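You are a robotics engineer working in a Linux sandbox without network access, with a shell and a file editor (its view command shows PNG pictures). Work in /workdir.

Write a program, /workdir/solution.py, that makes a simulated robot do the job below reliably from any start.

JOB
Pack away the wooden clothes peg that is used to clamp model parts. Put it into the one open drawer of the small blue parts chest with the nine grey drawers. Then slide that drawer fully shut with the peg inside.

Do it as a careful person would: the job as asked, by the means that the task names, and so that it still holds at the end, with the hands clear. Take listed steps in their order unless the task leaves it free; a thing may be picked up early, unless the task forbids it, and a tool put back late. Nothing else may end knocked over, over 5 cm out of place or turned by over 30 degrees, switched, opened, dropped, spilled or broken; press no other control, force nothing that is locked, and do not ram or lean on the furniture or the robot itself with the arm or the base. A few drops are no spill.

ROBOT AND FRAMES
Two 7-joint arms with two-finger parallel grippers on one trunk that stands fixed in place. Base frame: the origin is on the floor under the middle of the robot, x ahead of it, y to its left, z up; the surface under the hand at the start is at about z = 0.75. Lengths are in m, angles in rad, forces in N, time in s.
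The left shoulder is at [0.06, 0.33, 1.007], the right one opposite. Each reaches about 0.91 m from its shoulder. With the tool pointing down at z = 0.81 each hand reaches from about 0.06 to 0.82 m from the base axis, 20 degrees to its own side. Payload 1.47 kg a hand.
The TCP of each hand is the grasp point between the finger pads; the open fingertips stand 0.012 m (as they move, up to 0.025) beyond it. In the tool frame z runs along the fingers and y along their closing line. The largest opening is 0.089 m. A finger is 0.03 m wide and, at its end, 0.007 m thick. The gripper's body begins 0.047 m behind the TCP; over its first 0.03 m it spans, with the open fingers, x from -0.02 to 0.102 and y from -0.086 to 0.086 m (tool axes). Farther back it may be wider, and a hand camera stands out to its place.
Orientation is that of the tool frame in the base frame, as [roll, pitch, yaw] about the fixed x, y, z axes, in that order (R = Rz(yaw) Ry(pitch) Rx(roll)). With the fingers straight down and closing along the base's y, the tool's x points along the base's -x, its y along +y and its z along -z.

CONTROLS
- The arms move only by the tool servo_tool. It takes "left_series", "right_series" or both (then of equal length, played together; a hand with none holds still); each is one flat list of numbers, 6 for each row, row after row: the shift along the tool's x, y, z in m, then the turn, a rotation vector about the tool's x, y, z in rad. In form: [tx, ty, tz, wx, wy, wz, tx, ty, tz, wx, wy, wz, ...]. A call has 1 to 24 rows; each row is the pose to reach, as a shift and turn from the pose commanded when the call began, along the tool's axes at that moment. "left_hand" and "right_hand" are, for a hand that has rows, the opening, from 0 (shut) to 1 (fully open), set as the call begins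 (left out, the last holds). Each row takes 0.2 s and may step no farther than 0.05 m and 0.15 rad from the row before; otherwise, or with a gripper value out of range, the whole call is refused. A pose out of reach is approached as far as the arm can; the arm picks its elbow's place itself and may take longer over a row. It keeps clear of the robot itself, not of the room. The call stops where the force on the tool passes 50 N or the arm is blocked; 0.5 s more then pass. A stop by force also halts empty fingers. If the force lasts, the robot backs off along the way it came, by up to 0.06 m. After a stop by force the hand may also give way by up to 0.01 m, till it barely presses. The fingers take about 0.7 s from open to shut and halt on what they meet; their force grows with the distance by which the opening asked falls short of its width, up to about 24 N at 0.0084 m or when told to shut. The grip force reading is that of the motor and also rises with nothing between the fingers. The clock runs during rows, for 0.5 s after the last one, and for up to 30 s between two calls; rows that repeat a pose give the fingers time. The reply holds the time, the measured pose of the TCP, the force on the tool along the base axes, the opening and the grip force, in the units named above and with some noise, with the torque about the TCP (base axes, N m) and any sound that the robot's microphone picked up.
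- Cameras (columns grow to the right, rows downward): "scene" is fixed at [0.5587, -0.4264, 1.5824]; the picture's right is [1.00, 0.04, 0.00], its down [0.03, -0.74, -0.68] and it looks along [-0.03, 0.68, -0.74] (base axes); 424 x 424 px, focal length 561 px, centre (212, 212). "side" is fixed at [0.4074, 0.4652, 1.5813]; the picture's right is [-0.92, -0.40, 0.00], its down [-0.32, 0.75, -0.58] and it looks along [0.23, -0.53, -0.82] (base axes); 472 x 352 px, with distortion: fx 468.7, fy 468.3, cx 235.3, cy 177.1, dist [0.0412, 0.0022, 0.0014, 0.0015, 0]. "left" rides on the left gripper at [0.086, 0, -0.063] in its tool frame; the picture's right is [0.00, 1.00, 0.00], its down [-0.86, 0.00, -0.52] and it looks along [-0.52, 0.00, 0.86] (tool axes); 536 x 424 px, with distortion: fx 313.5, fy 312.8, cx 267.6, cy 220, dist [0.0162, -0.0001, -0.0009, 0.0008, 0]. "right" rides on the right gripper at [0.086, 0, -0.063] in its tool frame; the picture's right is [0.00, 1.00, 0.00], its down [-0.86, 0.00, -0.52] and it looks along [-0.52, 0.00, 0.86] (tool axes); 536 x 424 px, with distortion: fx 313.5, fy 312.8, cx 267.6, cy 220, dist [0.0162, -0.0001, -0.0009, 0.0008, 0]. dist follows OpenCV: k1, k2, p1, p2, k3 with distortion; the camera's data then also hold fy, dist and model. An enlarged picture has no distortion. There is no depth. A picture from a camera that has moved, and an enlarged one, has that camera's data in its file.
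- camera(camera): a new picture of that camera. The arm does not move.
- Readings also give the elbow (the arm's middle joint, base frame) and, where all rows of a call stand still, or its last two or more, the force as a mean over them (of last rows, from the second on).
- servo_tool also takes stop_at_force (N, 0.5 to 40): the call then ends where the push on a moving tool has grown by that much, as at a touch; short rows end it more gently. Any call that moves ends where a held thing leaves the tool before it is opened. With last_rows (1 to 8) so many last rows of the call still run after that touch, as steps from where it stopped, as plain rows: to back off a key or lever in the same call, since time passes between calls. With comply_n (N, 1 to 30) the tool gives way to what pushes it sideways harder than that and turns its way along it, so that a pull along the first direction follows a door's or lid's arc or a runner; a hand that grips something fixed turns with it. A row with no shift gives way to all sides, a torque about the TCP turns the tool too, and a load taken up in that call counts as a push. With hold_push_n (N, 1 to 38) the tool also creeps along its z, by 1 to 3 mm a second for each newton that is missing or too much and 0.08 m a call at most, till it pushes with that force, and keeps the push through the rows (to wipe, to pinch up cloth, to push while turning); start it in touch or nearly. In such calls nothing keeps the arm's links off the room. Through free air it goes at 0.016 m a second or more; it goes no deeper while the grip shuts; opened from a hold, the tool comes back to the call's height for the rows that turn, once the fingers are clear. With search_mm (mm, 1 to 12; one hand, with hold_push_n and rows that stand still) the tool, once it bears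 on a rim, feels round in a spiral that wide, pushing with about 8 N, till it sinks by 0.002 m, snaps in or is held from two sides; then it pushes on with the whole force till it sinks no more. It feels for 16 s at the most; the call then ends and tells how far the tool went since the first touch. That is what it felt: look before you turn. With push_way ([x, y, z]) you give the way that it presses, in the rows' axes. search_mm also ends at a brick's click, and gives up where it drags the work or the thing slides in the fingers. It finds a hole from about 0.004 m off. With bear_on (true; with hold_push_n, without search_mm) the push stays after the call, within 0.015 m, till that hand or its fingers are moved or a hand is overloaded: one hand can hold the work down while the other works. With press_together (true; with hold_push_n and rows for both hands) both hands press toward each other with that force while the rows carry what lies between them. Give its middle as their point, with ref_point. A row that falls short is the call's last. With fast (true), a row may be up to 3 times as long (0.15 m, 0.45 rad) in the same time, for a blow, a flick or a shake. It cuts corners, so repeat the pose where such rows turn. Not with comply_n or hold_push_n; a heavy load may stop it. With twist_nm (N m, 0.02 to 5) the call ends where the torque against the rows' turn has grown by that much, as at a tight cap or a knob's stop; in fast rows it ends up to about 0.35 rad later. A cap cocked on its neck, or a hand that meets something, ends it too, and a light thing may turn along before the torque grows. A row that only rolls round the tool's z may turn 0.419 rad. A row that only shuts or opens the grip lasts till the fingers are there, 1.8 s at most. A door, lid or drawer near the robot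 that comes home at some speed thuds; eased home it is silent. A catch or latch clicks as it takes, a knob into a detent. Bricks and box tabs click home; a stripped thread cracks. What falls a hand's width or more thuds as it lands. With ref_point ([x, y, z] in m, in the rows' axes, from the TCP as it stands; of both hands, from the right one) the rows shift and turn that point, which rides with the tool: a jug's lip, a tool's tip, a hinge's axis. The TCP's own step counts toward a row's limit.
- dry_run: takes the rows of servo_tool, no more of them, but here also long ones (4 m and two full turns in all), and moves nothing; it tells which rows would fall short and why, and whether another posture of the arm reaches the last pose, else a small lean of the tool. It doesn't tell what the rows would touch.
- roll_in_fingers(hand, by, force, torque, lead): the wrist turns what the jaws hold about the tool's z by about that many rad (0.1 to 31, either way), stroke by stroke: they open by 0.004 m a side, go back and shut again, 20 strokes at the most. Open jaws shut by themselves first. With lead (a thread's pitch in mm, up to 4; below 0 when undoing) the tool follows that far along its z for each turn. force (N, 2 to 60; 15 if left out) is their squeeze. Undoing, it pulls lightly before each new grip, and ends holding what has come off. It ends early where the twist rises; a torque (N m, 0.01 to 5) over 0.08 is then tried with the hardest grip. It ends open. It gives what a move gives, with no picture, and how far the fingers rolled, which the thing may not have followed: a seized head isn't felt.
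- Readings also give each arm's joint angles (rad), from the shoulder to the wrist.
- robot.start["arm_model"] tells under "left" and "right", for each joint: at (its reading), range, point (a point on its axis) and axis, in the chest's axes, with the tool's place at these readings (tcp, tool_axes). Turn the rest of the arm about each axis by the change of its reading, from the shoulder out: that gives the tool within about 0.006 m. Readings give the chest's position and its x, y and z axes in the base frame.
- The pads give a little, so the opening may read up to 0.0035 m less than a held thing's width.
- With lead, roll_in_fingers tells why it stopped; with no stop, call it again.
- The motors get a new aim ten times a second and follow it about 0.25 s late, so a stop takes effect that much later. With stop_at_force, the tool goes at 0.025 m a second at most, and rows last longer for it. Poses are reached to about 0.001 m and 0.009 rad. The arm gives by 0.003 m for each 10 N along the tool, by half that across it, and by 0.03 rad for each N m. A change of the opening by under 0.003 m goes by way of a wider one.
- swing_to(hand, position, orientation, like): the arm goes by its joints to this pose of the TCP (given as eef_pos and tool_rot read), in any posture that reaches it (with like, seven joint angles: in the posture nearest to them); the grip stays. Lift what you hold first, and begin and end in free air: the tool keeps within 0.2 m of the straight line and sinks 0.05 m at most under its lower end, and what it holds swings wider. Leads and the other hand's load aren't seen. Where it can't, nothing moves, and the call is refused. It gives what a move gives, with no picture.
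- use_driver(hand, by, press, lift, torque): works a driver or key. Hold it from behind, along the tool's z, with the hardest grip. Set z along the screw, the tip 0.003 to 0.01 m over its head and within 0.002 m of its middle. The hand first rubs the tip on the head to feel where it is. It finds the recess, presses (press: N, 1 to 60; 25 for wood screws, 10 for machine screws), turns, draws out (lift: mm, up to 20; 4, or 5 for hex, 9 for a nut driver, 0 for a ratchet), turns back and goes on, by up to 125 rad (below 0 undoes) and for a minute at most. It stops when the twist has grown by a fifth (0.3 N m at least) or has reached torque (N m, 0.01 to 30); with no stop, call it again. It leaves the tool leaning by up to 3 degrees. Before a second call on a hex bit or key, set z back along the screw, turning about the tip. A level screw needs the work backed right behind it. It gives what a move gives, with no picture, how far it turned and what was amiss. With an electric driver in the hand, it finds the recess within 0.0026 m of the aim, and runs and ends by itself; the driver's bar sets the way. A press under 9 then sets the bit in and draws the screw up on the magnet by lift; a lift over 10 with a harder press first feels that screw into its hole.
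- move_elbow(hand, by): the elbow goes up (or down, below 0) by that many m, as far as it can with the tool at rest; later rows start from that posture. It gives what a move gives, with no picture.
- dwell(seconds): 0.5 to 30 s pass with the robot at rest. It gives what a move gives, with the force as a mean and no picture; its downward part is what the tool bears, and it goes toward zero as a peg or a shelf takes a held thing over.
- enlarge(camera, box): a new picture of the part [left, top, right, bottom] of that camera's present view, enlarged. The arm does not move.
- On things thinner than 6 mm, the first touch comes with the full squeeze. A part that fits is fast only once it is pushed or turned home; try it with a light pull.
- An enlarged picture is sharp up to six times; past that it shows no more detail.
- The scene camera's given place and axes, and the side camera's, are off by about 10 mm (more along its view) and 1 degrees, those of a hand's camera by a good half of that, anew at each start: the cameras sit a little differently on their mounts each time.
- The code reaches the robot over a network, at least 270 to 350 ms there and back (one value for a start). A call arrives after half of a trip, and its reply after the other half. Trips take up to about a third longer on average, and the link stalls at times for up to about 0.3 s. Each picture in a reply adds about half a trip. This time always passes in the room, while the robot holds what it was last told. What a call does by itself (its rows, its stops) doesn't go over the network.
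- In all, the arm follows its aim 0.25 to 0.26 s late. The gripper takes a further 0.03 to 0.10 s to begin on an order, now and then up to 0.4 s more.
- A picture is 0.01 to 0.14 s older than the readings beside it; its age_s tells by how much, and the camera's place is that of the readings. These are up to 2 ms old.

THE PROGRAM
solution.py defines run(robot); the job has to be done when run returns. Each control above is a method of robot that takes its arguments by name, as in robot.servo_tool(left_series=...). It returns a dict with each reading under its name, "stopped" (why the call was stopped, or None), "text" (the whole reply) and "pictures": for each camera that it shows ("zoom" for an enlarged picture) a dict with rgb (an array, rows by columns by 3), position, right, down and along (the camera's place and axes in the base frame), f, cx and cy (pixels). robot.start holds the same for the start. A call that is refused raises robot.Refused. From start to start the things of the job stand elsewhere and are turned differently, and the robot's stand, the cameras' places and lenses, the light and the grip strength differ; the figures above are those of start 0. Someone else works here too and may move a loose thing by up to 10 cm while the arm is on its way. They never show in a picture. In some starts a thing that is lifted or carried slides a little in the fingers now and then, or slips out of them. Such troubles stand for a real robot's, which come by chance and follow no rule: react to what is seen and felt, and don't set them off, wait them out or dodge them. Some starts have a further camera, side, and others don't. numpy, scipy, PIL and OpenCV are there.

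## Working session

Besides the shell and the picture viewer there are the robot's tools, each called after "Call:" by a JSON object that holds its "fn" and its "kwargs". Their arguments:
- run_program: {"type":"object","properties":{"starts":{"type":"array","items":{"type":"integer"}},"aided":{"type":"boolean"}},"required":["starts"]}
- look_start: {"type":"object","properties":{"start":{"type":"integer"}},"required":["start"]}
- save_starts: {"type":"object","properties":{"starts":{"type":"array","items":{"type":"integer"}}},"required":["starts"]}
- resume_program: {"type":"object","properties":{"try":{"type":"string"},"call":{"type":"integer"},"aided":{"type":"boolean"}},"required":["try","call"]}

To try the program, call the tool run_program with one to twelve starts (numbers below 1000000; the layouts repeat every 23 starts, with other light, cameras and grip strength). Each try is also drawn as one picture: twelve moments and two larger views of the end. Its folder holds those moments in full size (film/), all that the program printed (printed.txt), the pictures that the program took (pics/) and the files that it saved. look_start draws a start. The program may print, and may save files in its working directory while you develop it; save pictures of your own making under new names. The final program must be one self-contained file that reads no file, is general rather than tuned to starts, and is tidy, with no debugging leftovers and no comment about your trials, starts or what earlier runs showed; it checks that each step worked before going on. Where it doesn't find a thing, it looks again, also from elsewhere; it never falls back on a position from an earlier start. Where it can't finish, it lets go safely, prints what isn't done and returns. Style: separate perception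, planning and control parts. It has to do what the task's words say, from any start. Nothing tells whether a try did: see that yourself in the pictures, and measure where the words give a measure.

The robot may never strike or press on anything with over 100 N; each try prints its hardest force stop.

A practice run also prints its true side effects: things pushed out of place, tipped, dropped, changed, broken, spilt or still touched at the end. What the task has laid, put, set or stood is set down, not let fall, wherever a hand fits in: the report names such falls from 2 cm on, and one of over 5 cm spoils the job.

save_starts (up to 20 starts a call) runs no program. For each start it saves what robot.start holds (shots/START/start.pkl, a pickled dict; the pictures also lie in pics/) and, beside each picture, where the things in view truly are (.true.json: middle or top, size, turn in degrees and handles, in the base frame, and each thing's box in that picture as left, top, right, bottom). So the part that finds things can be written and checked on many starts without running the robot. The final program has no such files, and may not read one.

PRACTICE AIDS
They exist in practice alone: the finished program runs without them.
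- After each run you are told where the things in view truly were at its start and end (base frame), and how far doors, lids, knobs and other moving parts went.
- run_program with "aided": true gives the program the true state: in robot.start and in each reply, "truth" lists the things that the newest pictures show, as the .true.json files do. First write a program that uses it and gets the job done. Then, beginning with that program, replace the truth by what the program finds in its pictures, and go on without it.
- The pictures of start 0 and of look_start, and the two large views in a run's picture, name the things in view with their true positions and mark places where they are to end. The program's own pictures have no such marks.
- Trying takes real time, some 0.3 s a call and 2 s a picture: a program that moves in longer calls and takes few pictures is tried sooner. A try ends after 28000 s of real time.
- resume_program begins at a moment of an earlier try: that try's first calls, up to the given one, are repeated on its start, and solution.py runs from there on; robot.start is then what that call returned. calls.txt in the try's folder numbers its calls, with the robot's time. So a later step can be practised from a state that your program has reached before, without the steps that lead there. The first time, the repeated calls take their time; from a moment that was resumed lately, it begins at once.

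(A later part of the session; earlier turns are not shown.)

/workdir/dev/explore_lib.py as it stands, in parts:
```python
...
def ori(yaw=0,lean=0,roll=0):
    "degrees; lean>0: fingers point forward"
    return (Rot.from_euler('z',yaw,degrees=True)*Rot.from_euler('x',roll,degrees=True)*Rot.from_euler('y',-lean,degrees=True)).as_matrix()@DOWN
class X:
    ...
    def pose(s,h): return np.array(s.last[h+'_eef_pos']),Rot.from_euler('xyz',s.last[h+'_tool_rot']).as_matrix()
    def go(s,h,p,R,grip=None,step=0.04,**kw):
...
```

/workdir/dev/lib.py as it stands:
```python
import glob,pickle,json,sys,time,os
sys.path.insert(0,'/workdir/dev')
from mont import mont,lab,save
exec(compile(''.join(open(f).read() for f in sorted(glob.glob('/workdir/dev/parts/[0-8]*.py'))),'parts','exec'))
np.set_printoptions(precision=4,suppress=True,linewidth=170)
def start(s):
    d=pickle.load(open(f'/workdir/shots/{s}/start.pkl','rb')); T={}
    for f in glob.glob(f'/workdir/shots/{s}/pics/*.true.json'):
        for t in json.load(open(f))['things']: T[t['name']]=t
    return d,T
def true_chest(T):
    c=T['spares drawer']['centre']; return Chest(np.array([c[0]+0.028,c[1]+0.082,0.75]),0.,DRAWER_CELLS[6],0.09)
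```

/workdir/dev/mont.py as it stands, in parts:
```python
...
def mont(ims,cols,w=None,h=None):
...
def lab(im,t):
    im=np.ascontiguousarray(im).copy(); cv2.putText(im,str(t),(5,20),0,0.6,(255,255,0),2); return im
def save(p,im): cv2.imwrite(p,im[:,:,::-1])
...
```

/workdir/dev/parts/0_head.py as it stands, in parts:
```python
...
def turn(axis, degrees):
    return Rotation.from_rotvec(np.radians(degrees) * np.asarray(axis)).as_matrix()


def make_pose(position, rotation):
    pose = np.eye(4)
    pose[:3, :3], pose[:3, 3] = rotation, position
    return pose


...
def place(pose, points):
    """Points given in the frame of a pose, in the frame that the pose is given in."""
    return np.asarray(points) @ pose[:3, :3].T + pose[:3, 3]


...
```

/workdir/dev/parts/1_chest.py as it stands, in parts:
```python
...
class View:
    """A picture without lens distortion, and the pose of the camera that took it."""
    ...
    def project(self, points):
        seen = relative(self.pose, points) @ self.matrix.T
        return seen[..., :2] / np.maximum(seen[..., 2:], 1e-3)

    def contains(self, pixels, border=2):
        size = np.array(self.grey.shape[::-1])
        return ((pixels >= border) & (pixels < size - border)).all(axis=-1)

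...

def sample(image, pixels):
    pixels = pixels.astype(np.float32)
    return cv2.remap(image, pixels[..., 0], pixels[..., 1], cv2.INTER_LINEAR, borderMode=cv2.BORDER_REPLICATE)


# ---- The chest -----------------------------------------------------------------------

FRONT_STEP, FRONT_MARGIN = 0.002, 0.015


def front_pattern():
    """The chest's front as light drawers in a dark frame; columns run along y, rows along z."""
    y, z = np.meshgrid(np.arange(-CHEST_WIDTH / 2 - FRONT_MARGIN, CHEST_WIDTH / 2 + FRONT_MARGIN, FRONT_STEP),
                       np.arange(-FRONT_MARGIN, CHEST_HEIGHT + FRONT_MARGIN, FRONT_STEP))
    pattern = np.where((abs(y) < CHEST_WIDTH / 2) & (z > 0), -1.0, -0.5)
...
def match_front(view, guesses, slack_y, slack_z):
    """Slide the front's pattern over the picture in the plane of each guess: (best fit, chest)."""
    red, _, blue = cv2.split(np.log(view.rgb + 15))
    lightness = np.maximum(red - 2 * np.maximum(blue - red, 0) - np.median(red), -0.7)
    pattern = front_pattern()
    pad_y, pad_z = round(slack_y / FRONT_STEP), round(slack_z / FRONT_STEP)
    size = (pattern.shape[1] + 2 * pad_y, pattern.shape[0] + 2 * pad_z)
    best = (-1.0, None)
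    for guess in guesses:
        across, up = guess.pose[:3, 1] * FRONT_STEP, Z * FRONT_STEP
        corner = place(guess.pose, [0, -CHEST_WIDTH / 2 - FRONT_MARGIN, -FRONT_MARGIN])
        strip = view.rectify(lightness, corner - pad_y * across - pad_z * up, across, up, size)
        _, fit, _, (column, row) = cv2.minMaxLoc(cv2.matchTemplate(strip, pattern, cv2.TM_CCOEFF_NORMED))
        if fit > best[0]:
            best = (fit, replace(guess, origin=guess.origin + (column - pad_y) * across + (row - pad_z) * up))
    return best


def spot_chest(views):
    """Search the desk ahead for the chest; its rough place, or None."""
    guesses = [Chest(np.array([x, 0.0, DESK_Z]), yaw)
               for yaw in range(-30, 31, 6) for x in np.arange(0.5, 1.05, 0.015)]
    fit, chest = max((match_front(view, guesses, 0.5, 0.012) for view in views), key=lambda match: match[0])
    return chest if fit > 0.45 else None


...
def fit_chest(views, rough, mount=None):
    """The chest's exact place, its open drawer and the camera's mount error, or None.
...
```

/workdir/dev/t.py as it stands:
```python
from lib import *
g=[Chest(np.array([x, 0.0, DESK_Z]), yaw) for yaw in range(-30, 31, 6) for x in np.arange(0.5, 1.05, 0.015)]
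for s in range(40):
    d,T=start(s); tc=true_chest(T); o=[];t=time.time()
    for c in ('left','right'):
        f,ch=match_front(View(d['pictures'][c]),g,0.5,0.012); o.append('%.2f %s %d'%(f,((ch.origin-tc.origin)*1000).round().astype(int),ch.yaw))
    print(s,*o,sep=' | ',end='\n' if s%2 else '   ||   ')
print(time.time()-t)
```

```bash
cd /workdir; cat dev/explore_lib.py; cat dev/exp3.py; cat dev/mont.py
```

```text
import numpy as np, pickle
from scipy.spatial.transform import Rotation as Rot
DOWN=np.diag([-1.,1,-1])
def ori(yaw=0,lean=0,roll=0):
    "degrees; lean>0: fingers point forward"
    return (Rot.from_euler('z',yaw,degrees=True)*Rot.from_euler('x',roll,degrees=True)*Rot.from_euler('y',-lean,degrees=True)).as_matrix()@DOWN
class X:
    def __init__(s,robot):
        s.r=robot; s.last=robot.start; s.log=[]
    def pose(s,h): return np.array(s.last[h+'_eef_pos']),Rot.from_euler('xyz',s.last[h+'_tool_rot']).as_matrix()
    def go(s,h,p,R,grip=None,step=0.04,**kw):
        for _ in range(4):
            p0,R0=s.pose(h)
            t=R0.T@(np.array(p)-p0); w=Rot.from_matrix(R0.T@R).as_rotvec()
            n=max(1,int(np.ceil(max(np.linalg.norm(t)/step,np.linalg.norm(w)/0.13))))
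            rows=[np.r_[t,w]*(k+1)/n for k in range(min(n,22))]
            rows+=[rows[-1]]*2
            a={h+'_series':np.array(rows).ravel().tolist()}
            if grip is not None: a[h+'_hand']=grip
            s.last=s.r.servo_tool(**a,**kw)
            if n<=22 or s.last['stopped']: break
        p1,R1=s.pose(h)
        print(h,'go',np.round(p,3),'err',np.round(p1-p,4),round(np.linalg.norm(Rot.from_matrix(R1.T@R).as_rotvec()),3),s.last['stopped'],s.last[h+'_joint angles'],s.last[h+'_elbow'],s.last[h+'_contact_force'],s.last['clock'],list(s.last.get('pictures',{})))
    def shot(s,cam,tag,box=None):
        r=s.r.camera(camera=cam) if box is None else s.r.enlarge(camera=cam,box=box)
        pic=list(r['pictures'].values())[0]
        s.log.append(dict(tag=tag,cam=cam,pic=pic,read={k:v for k,v in s.last.items() if k!='pictures'},reply={k:v for k,v in r.items() if k!='pictures'}))
        pickle.dump(s.log,open('log.pkl','wb'))
        return r
import time
def truth(x,name):
    r=x.shot(x.h,name); T={t['name']:t for t in r['truth']}
    if 'clothes peg' not in T or 'spares drawer' not in T:
        r=x.r.camera(camera='scene'); T.update({t['name']:t for t in r['truth']})
    p=T.get('clothes peg')
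    if p:
        P,R=x.pose(x.h)
        print('   ',name,'t',x.last['clock'],p['centre'],p['yaw'],p['tilt'],'in tool',(R.T@(np.array(p['centre'])-P)).round(4),'w',x.last[x.h+'_grip_width'],x.last[x.h+'_finger_force'])
    else: print('   ',name,'peg unseen')
    return T
def creep(x,d,dist,step,force):
    P,R=x.pose(x.h); n=int(np.ceil(dist/step))
    rows=[np.r_[R.T@np.array(d)*dist*(k+1)/n,0,0,0] for k in range(n)]
    x.last=x.r.servo_tool(**{x.h+'_series':np.ravel(rows).tolist()},stop_at_force=force)
    print('   creep',(x.pose(x.h)[0]-P).round(4),(x.last['stopped'] or '')[:18],x.last[x.h+'_contact_force'],[k for k in x.last if 'sound' in k or 'heard' in k])
def grip(x,g):
    x.last=x.r.servo_tool(**{x.h+'_series':[0]*30,x.h+'_hand':g})
def tcp(pt,R,z):
    p=np.r_[pt[:2],0]-R@[0.012,0,0.021]; p[2]=z-min((R@[s*0.016,0,0.025])[2] for s in (1,-1)); return p
def run(robot):
    x=X(robot); T={t['name']:t for t in robot.start['truth']}
    dr=np.array(T['spares drawer']['centre']); peg=T['clothes peg']
    yaw=(peg['yaw']+90)%180-90
    h=x.h='left' if yaw>0 else 'right'; o='right' if h=='left' else 'left'; sg=1 if h=='left' else -1
    x.go(o,[0.3,-sg*0.42,1.05],ori())
    CAM=np.array([[0,-0.856,-0.517],[1,0,0],[0,-0.517,0.856]])
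    tgt=np.array([dr[0]+0.028,dr[1]+0.082,0.83])
    for i,(az,dep,dist,tw) in enumerate([(8,48,0.46,0),(20,32,0.36,25),(0,15,0.30,0),(-15,35,0.38,-25)]):
        az=az*sg+(0 if sg>0 else 25); a,d=np.radians([az,dep]); al=np.array([np.cos(a)*np.cos(d),np.sin(a)*np.cos(d),-np.sin(d)])
        R=Rot.from_rotvec(-al*np.radians(tw*sg+(0 if sg>0 else -25))).as_matrix()@ori(az,59-dep)
        x.go(h,tgt-al*dist-R@[0.086,0,-0.063],R); x.shot(h,'survey%d'%i); print('   sv',x.last[h+'_eef_pos'],x.last[h+'_joint angles'],x.last['clock'])
    x.go(h,[peg['centre'][0]+0.03,peg['centre'][1],0.95] if peg['centre'][0]<0.55 else [0.55,0,0.95],ori(),grip=1)
    truth(x,'over')
    for k in range(4):
        peg=truth(x,'find').get('clothes peg',peg)
        if peg['centre'][0]>dr[0]-0.11 or peg['centre'][2]>0.8: print('HARD'); return
        yaw=(sg*peg['yaw']+20)%180-20; R=ori(sg*yaw,30)
        x.go(h,tcp(peg['centre'],R,0.85),R,grip=0.4)
        x.go(h,tcp(peg['centre'],R,0.79),R)
        p2=truth(x,'pre')['clothes peg']
        if np.linalg.norm(np.subtract(p2['centre'],peg['centre']))>0.003: print('MOVED'); x.go(h,tcp(peg['centre'],R,0.85),R); continue
        x.go(h,tcp(peg['centre'],R,0.757),R)
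        creep(x,[0,0,-1],0.012,0.001,2.5)
        P,_=x.pose(h); print('   touch z',(P[2]-tcp(peg['centre'],R,0.75)[2]).round(4))
        x.go(h,P+[0,0,0.001],R)
        grip(x,0); truth(x,'gripped')
        x.go(h,tcp(peg['centre'],R,0.86),R,step=0.02); truth(x,'lifted')
        if x.last[h+'_grip_width']<0.006: continue
        R=ori(0,30); c=np.array([dr[0]-0.0155,dr[1]])
        x.go(h,tcp(c-[0.2,0],R,0.925),R,step=0.03); truth(x,'staged')
        if x.last[h+'_grip_width']<0.006 or x.last['stopped']: continue
        x.go(h,tcp(c,R,0.92),R,step=0.02); x.go(h,tcp(c,R,0.92),R); truth(x,'above')
        if x.last[h+'_grip_width']<0.006: 
            x.go(h,tcp(c-[0.2,0],R,0.925),R); continue
        creep(x,[0,0,-1],0.05,0.004,2.5); truth(x,'in')
        creep(x,[0,0,-1],0.014,0.001,2.5); truth(x,'down')
        P,_=x.pose(h); print('   touch z',(P[2]-tcp(c,R,0.863)[2]).round(4))
        grip(x,0.25); truth(x,'open')
        x.go(h,tcp(c,R,0.925),R,step=0.01); truth(x,'out')
        x.go(h,tcp(c-[0.12,0],R,0.93),R); truth(x,'back')
        R=ori(0,45); f=np.array([dr[0]-0.062,dr[1],0.88])-R@[-0.016,0,0.025]
        x.go(h,f-[0.04,0,0],R,grip=0.34); x.go(h,f-[0.01,0,0],R)
        creep(x,[1,0,0],0.085,0.005,3); x.shot(h,'nearly'); creep(x,[1,0,0],0.018,0.001,2); print('   end x',(x.pose(h)[0]-f).round(4))
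        x.go(h,f-[0.05,0,0],R); T=truth(x,'shut'); print(T['spares drawer'])
        break
import pickle,sys,cv2,numpy as np
def mont(ims,cols,w=None,h=None):
    w=w or max(i.shape[1] for i in ims); h=h or max(i.shape[0] for i in ims)
    rows=(len(ims)+cols-1)//cols
    out=np.zeros((rows*h,cols*w,3),np.uint8)
    for k,i in enumerate(ims):
        s=min(w/i.shape[1],h/i.shape[0])
        if s!=1: i=cv2.resize(i,None,fx=s,fy=s,interpolation=cv2.INTER_AREA if s<1 else cv2.INTER_CUBIC)[:h,:w]
        out[k//cols*h:k//cols*h+i.shape[0],k%cols*w:k%cols*w+i.shape[1]]=i
    return out
def lab(im,t):
    im=np.ascontiguousarray(im).copy(); cv2.putText(im,str(t),(5,20),0,0.6,(255,255,0),2); return im
def save(p,im): cv2.imwrite(p,im[:,:,::-1])
if __name__=='__main__':
    cam=sys.argv[1]; ss=range(int(sys.argv[2]),int(sys.argv[3]))
    ims=[lab(pickle.load(open(f'shots/{s}/start.pkl','rb'))['pictures'][cam]['rgb'],s) for s in ss]
    save(f'dev/m_{cam}.png',mont(ims,4,480,380))
```

```bash
cd /workdir; python3 - <<'E'
p='dev/parts/1_chest.py'; s=open(p).read()
s=s.replace('''def sample(image, pixels):
    pixels = pixels.astype(np.float32)
    return cv2.remap(image, pixels[..., 0], pixels[..., 1], cv2.INTER_LINEAR, borderMode=cv2.BORDER_REPLICATE)
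''','''def sample(image, pixels):
    pixels = pixels.astype(np.float32)
    return cv2.remap(image, pixels[..., 0], pixels[..., 1], cv2.INTER_LINEAR, borderMode=cv2.BORDER_REPLICATE)


def correlate(image, pattern, noise):
    """Normalised correlation at each offset of the pattern; contrast below the noise counts little."""
    rows, columns = pattern.shape
    sums, squares = (table[rows:, columns:] - table[:-rows, columns:] - table[rows:, :-columns]
                     + table[:-rows, :-columns] for table in cv2.integral2(image, sdepth=cv2.CV_64F))
    spread = squares - sums ** 2 / pattern.size + pattern.size * noise ** 2
    pattern = pattern - pattern.mean()
    return cv2.matchTemplate(image, pattern, cv2.TM_CCORR) / np.sqrt(spread) / np.linalg.norm(pattern)
''')
s=s.replace("cv2.minMaxLoc(cv2.matchTemplate(strip, pattern, cv2.TM_CCOEFF_NORMED))","cv2.minMaxLoc(correlate(strip, pattern, 0.1))")
open(p,'w').write(s)
E
python3 dev/t.py
```

```text
0 | 0.71 [  1 -13  10] 0 | 0.36 [-164 -611   -6] 0   ||   1 | 0.72 [1 5 8] 0 | 0.51 [ 241 -463   12] 0
2 | 0.71 [-4 -3 -6] 0 | 0.45 [-4 -5 12] 0   ||   3 | 0.76 [ 1 -3 -6] 0 | 0.42 [ 151 -527   12] 0
4 | 0.72 [ 1 -7 -4] 0 | 0.40 [ 94 300  -2] -30   ||   5 | 0.72 [ 1 11  8] 0 | 0.51 [ 211 -481    6] 0
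6 | 0.71 [-14   5   4] 0 | 0.49 [ 241 -505   -4] 0   ||   7 | 0.67 [-4  1 -6] 0 | 0.40 [ 64 206 -12] -18
8 | 0.76 [-14  -1   2] 0 | 0.42 [ 1 -7 12] 0   ||   9 | 0.73 [-4 -9  2] 0 | 0.41 [26 13 -6] 0
10 | 0.72 [ 16 -13   6] 0 | 0.70 [ 1 -1 12] 0   ||   11 | 0.69 [ 1 -9 -6] 0 | 0.60 [ 1 13 -2] 0
12 | 0.74 [ 1  1 -4] 0 | 0.44 [ 226 -481  -12] 0   ||   13 | 0.71 [ 1  5 -2] 0 | 0.44 [ 1 -1  4] 0
14 | 0.72 [ 1 -5  4] 0 | 0.37 [ 134 -414   12] 6   ||   15 | 0.74 [-14  -1   8] 0 | 0.40 [-227 -123    0] -6
16 | 0.73 [-14  -7   6] 0 | 0.53 [ 226 -429    8] 0   ||   17 | 0.74 [ 1  3 12] 0 | 0.44 [16 -1 -8] 0
18 | 0.72 [ 1  1 -2] 0 | 0.49 [ 241 -471   12] 0   ||   19 | 0.74 [ 1 -3  4] 0 | 0.47 [ 205 -435    6] -6
20 | 0.83 [16  7 -4] 0 | 0.48 [ 1 -3  0] 0   ||   21 | 0.79 [1 3 0] 0 | 0.50 [ 241 -441  -10] 0
22 | 0.73 [ 1 -3 -2] 0 | 0.36 [  71 -425   12] -6   ||   23 | 0.73 [ 1 -1 -8] 0 | 0.45 [ 39 177  -6] -24
24 | 0.73 [1 1 2] 0 | 0.45 [ 241 -463  -12] 0   ||   25 | 0.78 [-4 11  0] 0 | 0.47 [ 228 -542    0] 6
26 | 0.72 [ 1  5 -6] 0 | 0.40 [120 269 -12] -30   ||   27 | 0.72 [ 1 11 -4] 0 | 0.45 [ 166 -521    0] 6
28 | 0.73 [16 -9  2] 0 | 0.49 [ 226 -463   12] 0   ||   29 | 0.73 [  1   1 -10] 0 | 0.35 [ -33 -426   10] 30
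30 | 0.74 [-4 -3  0] 0 | 0.42 [ 24 -77 -12] 6   ||   31 | 0.71 [ 1  5 -6] 0 | 0.52 [ 226 -457   10] 0
32 | 0.74 [-4 -3  4] 0 | 0.48 [11  5 -6] 0   ||   33 | 0.70 [ 1 -3  4] 0 | 0.64 [1 7 2] 0
34 | 0.75 [ 1  9 -8] 0 | 0.36 [-209 -129  -12] 0   ||   35 | 0.72 [1 3 6] 0 | 0.37 [-269 -131   -6] 0
36 | 0.71 [-14  -9   0] 0 | 0.43 [ 155 -500   12] -12   ||   37 | 0.73 [ 1 -3 -6] 0 | 0.41 [ 210 -441   -2] -6
38 | 0.79 [ 1  1 -2] 0 | 0.49 [ 226 -533    8] 0   ||   39 | 0.75 [16  1 -6] 0 | 0.47 [ 241 -537    8] 0
2.4038002490997314
```

```bash
cd /workdir; sed -i 's/return chest if fit > 0.45 else None/return chest if fit > 0.6 else None/' dev/parts/1_chest.py
cat > dev/t.py <<'E'
from lib import *
for s in (2,5,6,8,11,14,16,19):
    d,T=start(s); tc=true_chest(T); t=time.time()
    L=pickle.load(open(f'/workdir/runs/007_start{s}/log.pkl','rb'))
    rough=spot_chest([View(d['pictures'][c]) for c in ('left','right')])
    V=[View(e['pic']) for e in L if e['tag'].startswith('survey')]
    r=fit_chest(V,rough)
    if r is None: print(s,None); continue
    ch,m=r
    print(s,L[0]['cam'],((ch.origin-tc.origin)*1000).round(1),round(ch.yaw,2),ch.cell,round(ch.pull,4),(m[:3]*1000).round(1),np.degrees(m[3:]).round(2),round(time.time()-t,1))
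E
python3 dev/t.py
```

```text
2 right [ 2.8 -0.9 -0.3] -0.24 (-0.082, 0.131) 0.0895 [-1.7  0.1 -3.6] [0.68 0.07 0.06] 4.6
5 left [ 1.5 -0.8  0.5] -0.1 (-0.082, 0.131) 0.09 [-9.1  2.8 -0.2] [ 0.59 -0.23  0.11] 4.3
6 right [ 0.4  0.8 -0.1] 0.04 (-0.082, 0.131) 0.0895 [-2.6  0.8  9.5] [ 0.18  0.77 -0.44] 4.5
8 left [ 2.  -0.6 -0.5] -0.19 (-0.082, 0.131) 0.09 [-2.   2.1 -2. ] [-0.48  0.29  0.11] 4.9
11 right [ 2.1 -0.7 -0.1] 0.06 (-0.082, 0.131) 0.0895 [-8.3 -2.2  0.1] [-0.34 -0.36  0.12] 4.7
14 left [ 2.1  0.6 -0.8] -0.11 (-0.082, 0.131) 0.0905 [10.3  4.7 -2. ] [ 0.63 -0.34  0.34] 4.5
16 right [ 2.4 -0.9 -0.4] -0.17 (-0.082, 0.131) 0.0895 [-2.3 -4.3 -2.2] [-0.32 -0.07 -0.16] 4.2
19 left [ 1.6 -0.2 -0.1] -0.24 (-0.082, 0.131) 0.0905 [ 2.5 -0.1  4.3] [-0.02  0.12  0.45] 4.0
```

```bash
cd /workdir; cat > dev/t.py <<'E'
from lib import *
ims=[]
for s in (2,8,14):
    L=pickle.load(open(f'/workdir/runs/007_start{s}/log.pkl','rb'))
    seen=set()
    for e in L:
        if e['tag'] in ('survey0','over','pre','gripped') and e['tag'] not in seen:
            seen.add(e['tag']); ims.append(lab(e['pic']['rgb'],f"{s} {e['tag']}"))
save('dev/a.png',mont(ims,4,480,380))
ims=[]
for s in (2,8,14):
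    L=pickle.load(open(f'/workdir/runs/007_start{s}/log.pkl','rb'))
    D={e['tag']:e for e in L}
    for t in ('lifted','above','out','back'):
        ims.append(lab(D[t]['pic']['rgb'],f"{s} {t}"))
save('dev/b.png',mont(ims,4,480,380))
E
python3 dev/t.py
```

```text
(no output)
```

View /workdir/dev/a.png

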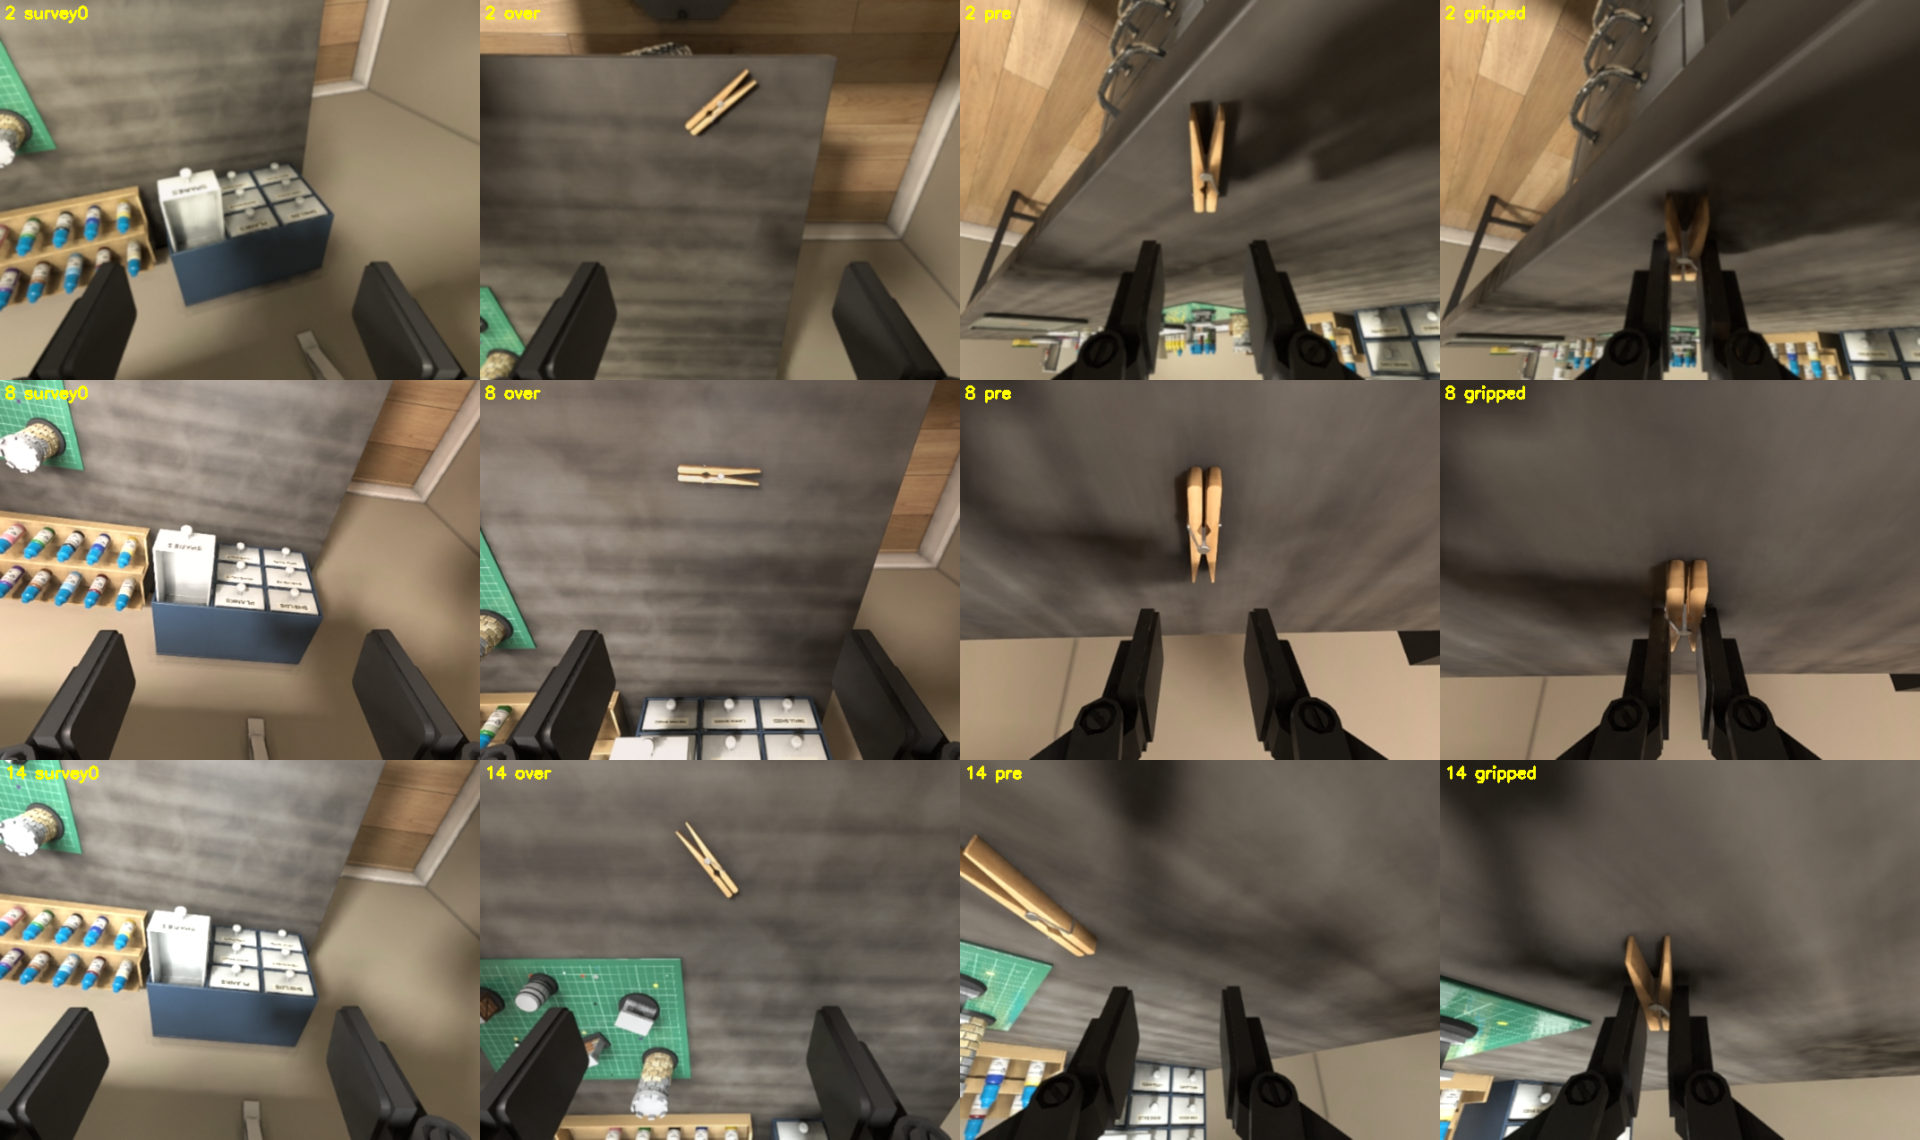

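View /workdir/dev/b.png

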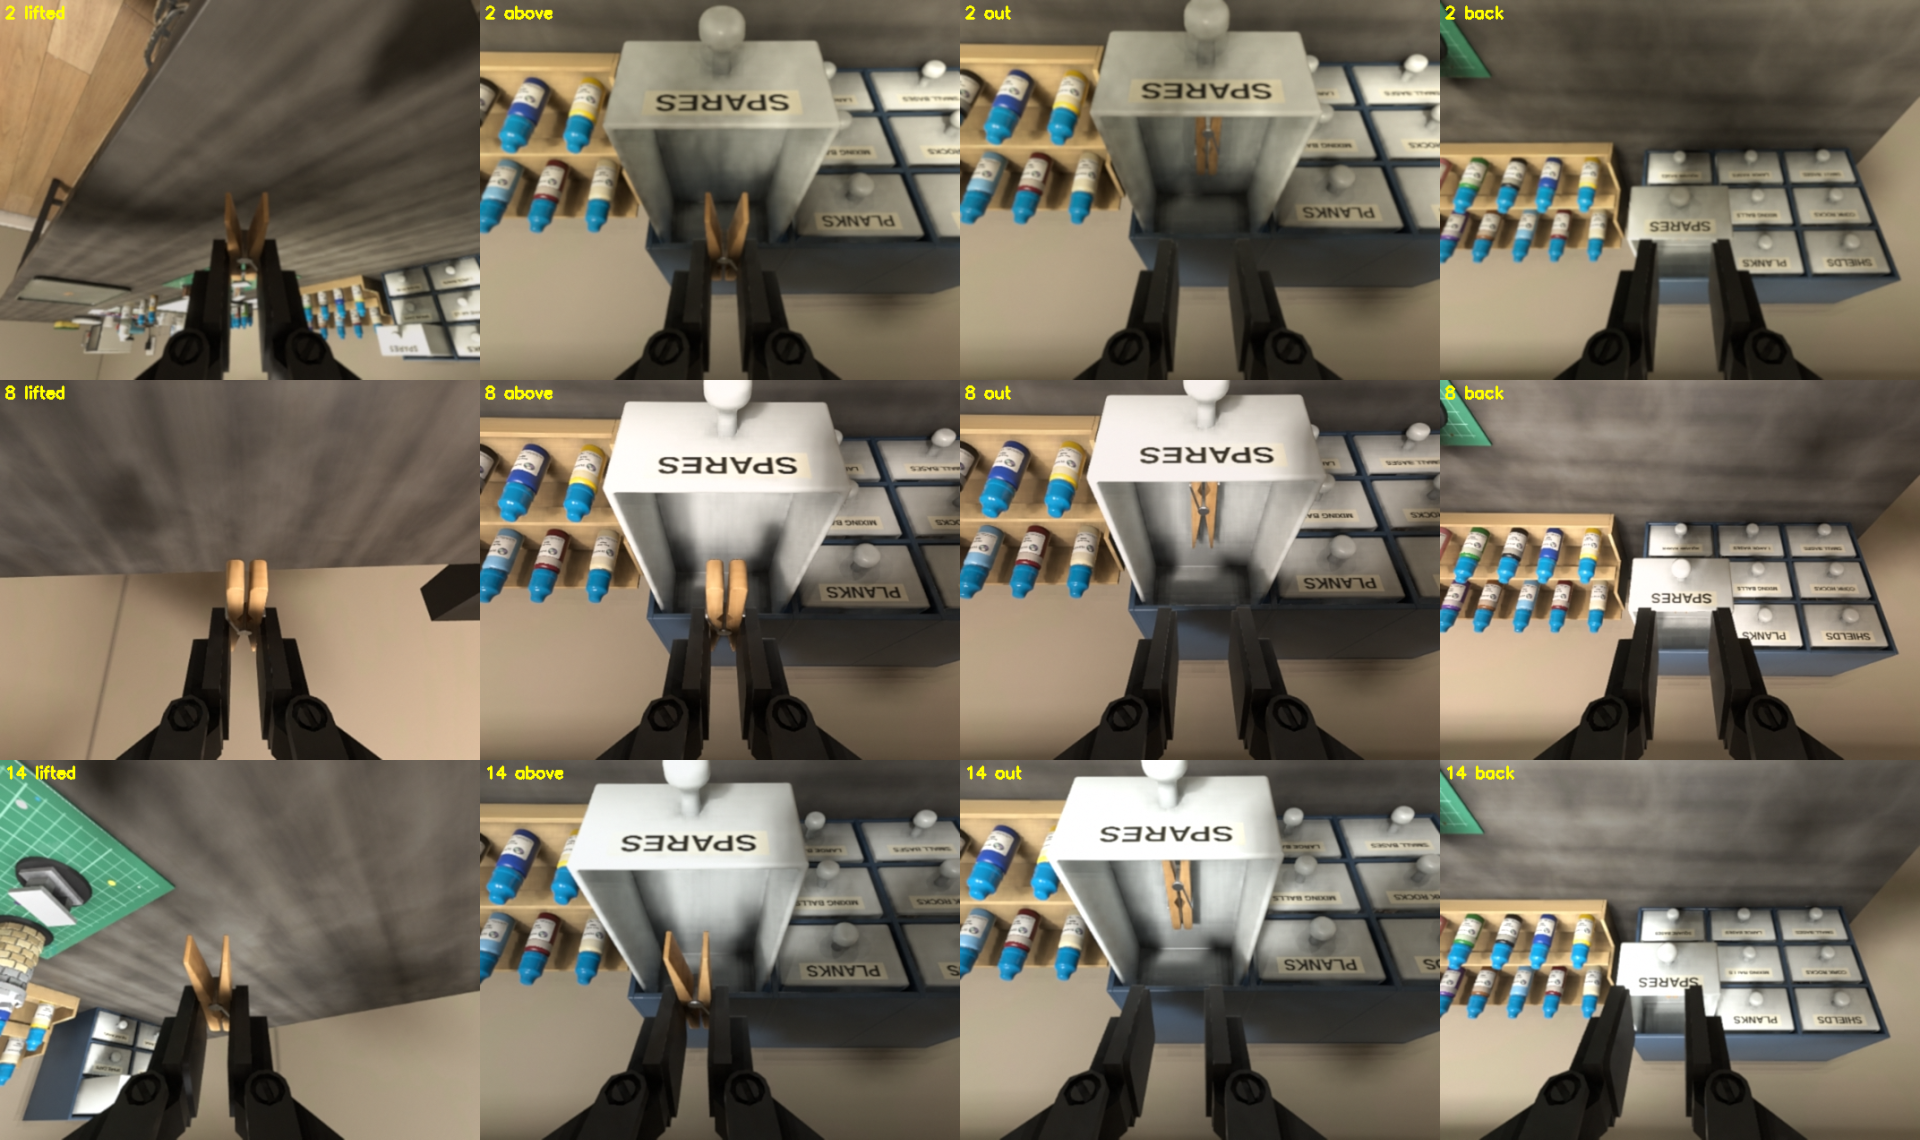

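```bash
cd /workdir; cat > dev/exp4.py <<'E'
def pegtruth(x):
    r=x.r.camera(camera=x.h); T={t['name']:t for t in r['truth']}
    if 'clothes peg' not in T:
        r=x.r.camera(camera='scene'); T.update({t['name']:t for t in r['truth']})
    return T['clothes peg']
def creep(x,d,dist,step,force):
    P,R=x.pose(x.h); n=int(np.ceil(dist/step))
    rows=[np.r_[R.T@np.array(d)*dist*(k+1)/n,0,0,0] for k in range(n)]
    x.last=x.r.servo_tool(**{x.h+'_series':np.ravel(rows).tolist()},stop_at_force=force)
    print('   creep',(x.pose(x.h)[0]-P).round(4),(x.last['stopped'] or '')[:18],x.last[x.h+'_contact_force'])
def run(robot):
    x=X(robot); h=x.h='left'
    x.go('right',[0.3,-0.42,1.05],ori())
    peg={t['name']:t for t in robot.start['truth']}['clothes peg']
    x.go(h,[0.45,0.05,0.95],ori(),grip=0)
    for (yaw,lean,roll,off,way,F) in [(0,30,0,0.0,(-0.06,0,0),3),(0,45,0,0.025,(0,0.08,0),3),(90,0,-50,0.025,(-0.06,-0.04,0),3),(30,30,0,-0.025,(0.08,-0.03,0),2)]:
        peg=pegtruth(x); print('PEG',peg['centre'],peg['yaw'],peg['tilt'])
        R=ori(yaw,lean,roll); a=np.radians(peg['yaw']); c=np.array(peg['centre'])+off*np.array([np.cos(a),np.sin(a),0]); c[2]=0.76
        C=np.array([[sx*0.016,sy*0.0065,0.025] for sx in(1,-1) for sy in (1,-1)])@R.T
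        low=C[C[:,2]<C[:,2].min()+1e-4].mean(0)
        x.go(h,c-low+[0,0,0.05],R); x.go(h,c-low+[0,0,0.007],R); x.go(h,c-low+[0,0,0.007],R)
        creep(x,[0,0,-1],0.015,0.001,2); P,_=x.pose(h); print('  touch',(P+low-c).round(4))
        n=16; rows=[np.r_[R.T@np.array(way)*(k+1)/n,0,0,0] for k in range(n)]
        x.last=robot.servo_tool(left_series=np.ravel(rows).tolist(),hold_push_n=F,push_way=(R.T@[0,0,-1]).tolist())
        print('  drag',(x.pose(h)[0]-P).round(4),x.last['stopped'],x.last[h+'_contact_force'])
        x.go(h,x.pose(h)[0]+[0,0,0.06],R)
    peg=pegtruth(x); print('PEG',peg['centre'],peg['yaw'],peg['tilt'])
E
cat dev/explore_lib.py dev/exp4.py > solution.py
cat > dev/t.py <<'E'
from lib import *
for s in range(23):
    d,T=start(s); p=T['clothes peg']; print(s,np.round(p['centre'][:2],3),round(p['yaw']),true_chest(T).origin[:2]-[0,0.082],'side' in d['pictures'])
E
python3 dev/t.py
```

```text
0 [0.646 0.148] -68 [0.799 0.063] True
1 [ 0.542 -0.118] -28 [0.799 0.013] True
2 [0.307 0.1  ] -50 [ 0.849 -0.037] True
3 [0.272 0.14 ] 38 [0.799 0.063] True
4 [ 0.665 -0.003] 66 [0.799 0.013] True
5 [0.282 0.085] -135 [0.799 0.063] True
6 [ 0.283 -0.092] 119 [0.799 0.013] True
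7 [0.501 0.062] -106 [0.849 0.013] True
8 [0.479 0.08 ] -93 [0.799 0.013] True
9 [ 0.677 -0.116] 58 [0.849 0.013] True
10 [0.243 0.079] -119 [ 0.799 -0.037] True
11 [0.363 0.031] -86 [0.799 0.013] True
12 [0.393 0.162] -142 [0.799 0.063] True
13 [ 0.447 -0.022] -65 [0.799 0.013] True
14 [ 0.394 -0.072] 38 [0.799 0.063] True
15 [ 0.345 -0.066] 98 [0.799 0.013] True
16 [ 0.439 -0.094] -55 [0.799 0.013] True
17 [0.734 0.127] 46 [ 0.799 -0.037] True
18 [ 0.58  -0.067] 63 [0.799 0.063] True
19 [0.306 0.07 ] -139 [0.799 0.013] True
20 [0.429 0.095] 82 [0.799 0.013] True
21 [0.663 0.037] 124 [ 0.799 -0.037] True
22 [0.359 0.043] -8 [0.799 0.013] True
```

Call:
{"fn": "run_program", "kwargs": {"starts": [20], "aided": true}}

```text
start 20: the program ran to its end; ended at 68 s after 31 calls; force stops 0; side effects: none; picture: runs/008_start20/film.png
truly, at the start (base frame, m): clothes peg middle [0.429, 0.095, 0.755], turned 82.0 degrees; spares drawer middle [0.771, 0.013, 0.873], slid to 0.09 (shut 0.0, open 0.09); masking tape middle [0.786, -0.233, 1.222], turned -94.0 degrees; kitchen roll middle [0.787, -0.064, 1.325], turned -77.0 degrees; spray can middle [0.766, 0.209, 1.299], turned -102.0 degrees
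truly, at the end (base frame, m): clothes peg middle [0.42, 0.105, 0.755], turned 86.0 degrees; spares drawer middle [0.771, 0.013, 0.873], slid to 0.09 (shut 0.0, open 0.09); model altar middle [0.565, -0.21, 0.766], turned -118.0 degrees; model tower middle [0.655, -0.195, 0.788], turned -90.0 degrees; bottle cap middle [0.813, -0.096, 0.814], turned -74.0 degrees; sun yellow paint bottle middle [0.813, -0.096, 0.79], turned -74.0 degrees; spare caps drawer middle [0.861, 0.013, 0.821], slid to 0.0 (shut 0.0, open 0.09); work mat middle [0.595, -0.29, 0.751], turned -90.0 degrees; mixing balls drawer middle [0.861, 0.095, 0.821], slid to 0.0 (shut 0.0, open 0.09); planks drawer middle [0.861, 0.095, 0.873], slid to 0.0 (shut 0.0, open 0.09); model wall middle [0.625, -0.288, 0.77], turned -66.0 degrees; bottle cap middle [0.813, -0.144, 0.814], turned -71.0 degrees; square bases drawer middle [0.861, 0.013, 0.769], slid to 0.0 (shut 0.0, open 0.09); model barrel middle [0.528, -0.312, 0.77], turned -90.0 degrees; large bases drawer middle [0.861, 0.095, 0.769], slid to 0.0 (shut 0.0, open 0.09); deep blue paint bottle middle [0.813, -0.144, 0.79], turned -71.0 degrees
truly, parts that move: spares drawer slides from 0 (shut) to 90 (open) mm: 90 at the start, 90 to 90 on the way, 90 at the end; planks drawer slides from 0 (shut) to 90 (open) mm: 0 at the start, 0 to 0 on the way, 0 at the end; spare caps drawer slides from 0 (shut) to 90 (open) mm: 0 at the start, 0 to 0 on the way, 0 at the end; mixing balls drawer slides from 0 (shut) to 90 (open) mm: 0 at the start, 0 to 0 on the way, 0 at the end; large bases drawer slides from 0 (shut) to 90 (open) mm: 0 at the start, 0 to 0 on the way, 0 at the end; cork rocks drawer slides from 0 (shut) to 90 (open) mm: 0 at the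 start, 0 to 0 on the way, 0 at the end; shields drawer slides from 0 (shut) to 90 (open) mm: 0 at the start, 0 to 0 on the way, 0 at the end; small bases drawer slides from 0 (shut) to 90 (open) mm: 0 at the start, 0 to 0 on the way, 0 at the end
27, 1.3051] [0.6, -0.4, 0.3] 22.6 []
left go [0.421 0.12  0.796] err [0.0007 0.0002 0.0004] 0.008 None [1.063, 0.086, -0.426, 2.628, -2.054, 0.471, -0.529] [0.1152, 0.2752, 1.2949] [0.2, 0.6, -0.7] 24.4 []
left go [0.421 0.12  0.796] err [-0.0003  0.      0.0005] 0.004 None [1.058, 0.082, -0.428, 2.628, -2.065, 0.457, -0.531] [0.1122, 0.2779, 1.2957] [-0.2, -0.1, -0.2] 25.9 []
   creep [-0.0007 -0.0006 -0.0089] stopped in row 12  [-1.2, 0.5, -0.1]
  touch [-0.001  -0.0006 -0.0014]
  drag [ 0.0006  0.0809 -0.0092] None [-0.4, -0.3, -0.3]
left go [0.421 0.2   0.838] err [-0.0014 -0.001   0.0001] 0.002 None [0.838, -0.227, -0.494, 2.796, -2.166, 0.394, -0.759] [0.0634, 0.3646, 1.3036] [0.8, -0.7, 0.6] 34.9 []
PEG [0.427, 0.112, 0.755] 84.0 0
left go [0.415 0.137 0.831] err [ 0.0015  0.0008 -0.0006] 0.007 None [1.089, -0.096, -0.456, 2.744, -2.056, 0.583, 0.967] [0.0896, 0.3231, 1.3045] [0.6, -0.1, 0.3] 39.4 []
left go [0.415 0.137 0.788] err [-0.0008 -0.0001  0.0002] 0.005 None [1.101, 0.087, -0.433, 2.7, -2.194, 0.59, 1.213] [0.1118, 0.2763, 1.298] [0.5, 0.4, 0.6] 41.1 []
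left go [0.415 0.137 0.788] err [ 0.0004 -0.0006  0.0003] 0.007 None [1.1, 0.091, -0.433, 2.698, -2.208, 0.59, 1.23] [0.1136, 0.2735, 1.2943] [-0.6, -0.7, -0.4] 42.6 []
   creep [ 0.0001  0.0001 -0.0088] stopped in row 11  [-0.1, -0.9, 0.5]
  touch [ 0.0005 -0.0005 -0.0015]
  drag [-0.0595 -0.0392 -0.009 ] None [1.1, 1.8, 3.4]
left go [0.356 0.097 0.83 ] err [-0.0007 -0.0004 -0.0026] 0.004 None [1.197, -0.134, -0.283, 2.803, -1.784, 0.7, 0.941] [0.0772, 0.3248, 1.3029] [-0.1, 0.2, 0.4] 51.6 []
PEG [0.422, 0.105, 0.755] 84.0 0
left go [0.421 0.081 0.84 ] err [ 0.0004 -0.0002  0.0008] 0.002 None [1.124, 0.065, -0.353, 2.435, -0.833, 0.668, -1.173] [0.1095, 0.2763, 1.2931] [-2.2, -0.2, -0.3] 55.4 []
left go [0.421 0.081 0.797] err [-0.0004  0.0013  0.0006] 0.004 None [1.107, 0.185, -0.358, 2.44, -0.911, 0.559, -1.063] [0.1226, 0.2454, 1.2861] [0.0, 0.0, -0.1] 57.1 []
left go [0.421 0.081 0.797] err [ 0.0006 -0.0002 -0.0005] 0.004 None [1.11, 0.195, -0.356, 2.431, -0.913, 0.564, -1.058] [0.1197, 0.2427, 1.2861] [0.0, -0.1, 0.2] 58.5 []
   creep [-0.0003 -0.0004 -0.0079] stopped in row 10  [-0.6, -0.4, 0.5]
  touch [ 0.0003 -0.0006 -0.0014]
  drag [ 0.0796 -0.0296 -0.0097] None [-0.9, 1.1, 3.7]
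left go [0.5   0.051 0.839] err [ 0.     -0.0008 -0.0004] 0.004 None [0.974, 0.293, -0.279, 2.161, -0.733, 0.649, -1.321] [0.1466, 0.2292, 1.271] [-0.1, -0.3, 0.4] 67.2 []
PEG [0.42, 0.105, 0.755] 86.0 0
```

```bash
cd /workdir; grep -rh -i "dry" runs/*/printed.txt | head -5; cat > dev/t.py <<'E'
from lib import *
def box(c,yaw,grow=0):
    h=np.array([PEG_LENGTH,PEG_WIDTH,PEG_HEIGHT])/2+[grow,grow,0]
    return place(make_pose(c,turn(Z,yaw)),np.array(list(itertools.product((-1,1),repeat=3)))*h)
ims=[]
for s in range(40):
    d,T=start(s); p=T['clothes peg']
    for c in ('left','right'):
        v=View(d['pictures'][c]); px=v.project(np.array(p['centre']))
        if v.contains(px,35):
            x,y=px.round().astype(int); ims.append(lab(cv2.resize(v.rgb[y-35:y+35,x-35:x+35].astype(np.uint8),(140,140),interpolation=cv2.INTER_CUBIC),f'{s}{c[0]}'))
save('dev/a.png',mont(ims,12))
E
python3 dev/t.py
```

```text
(no output)
```

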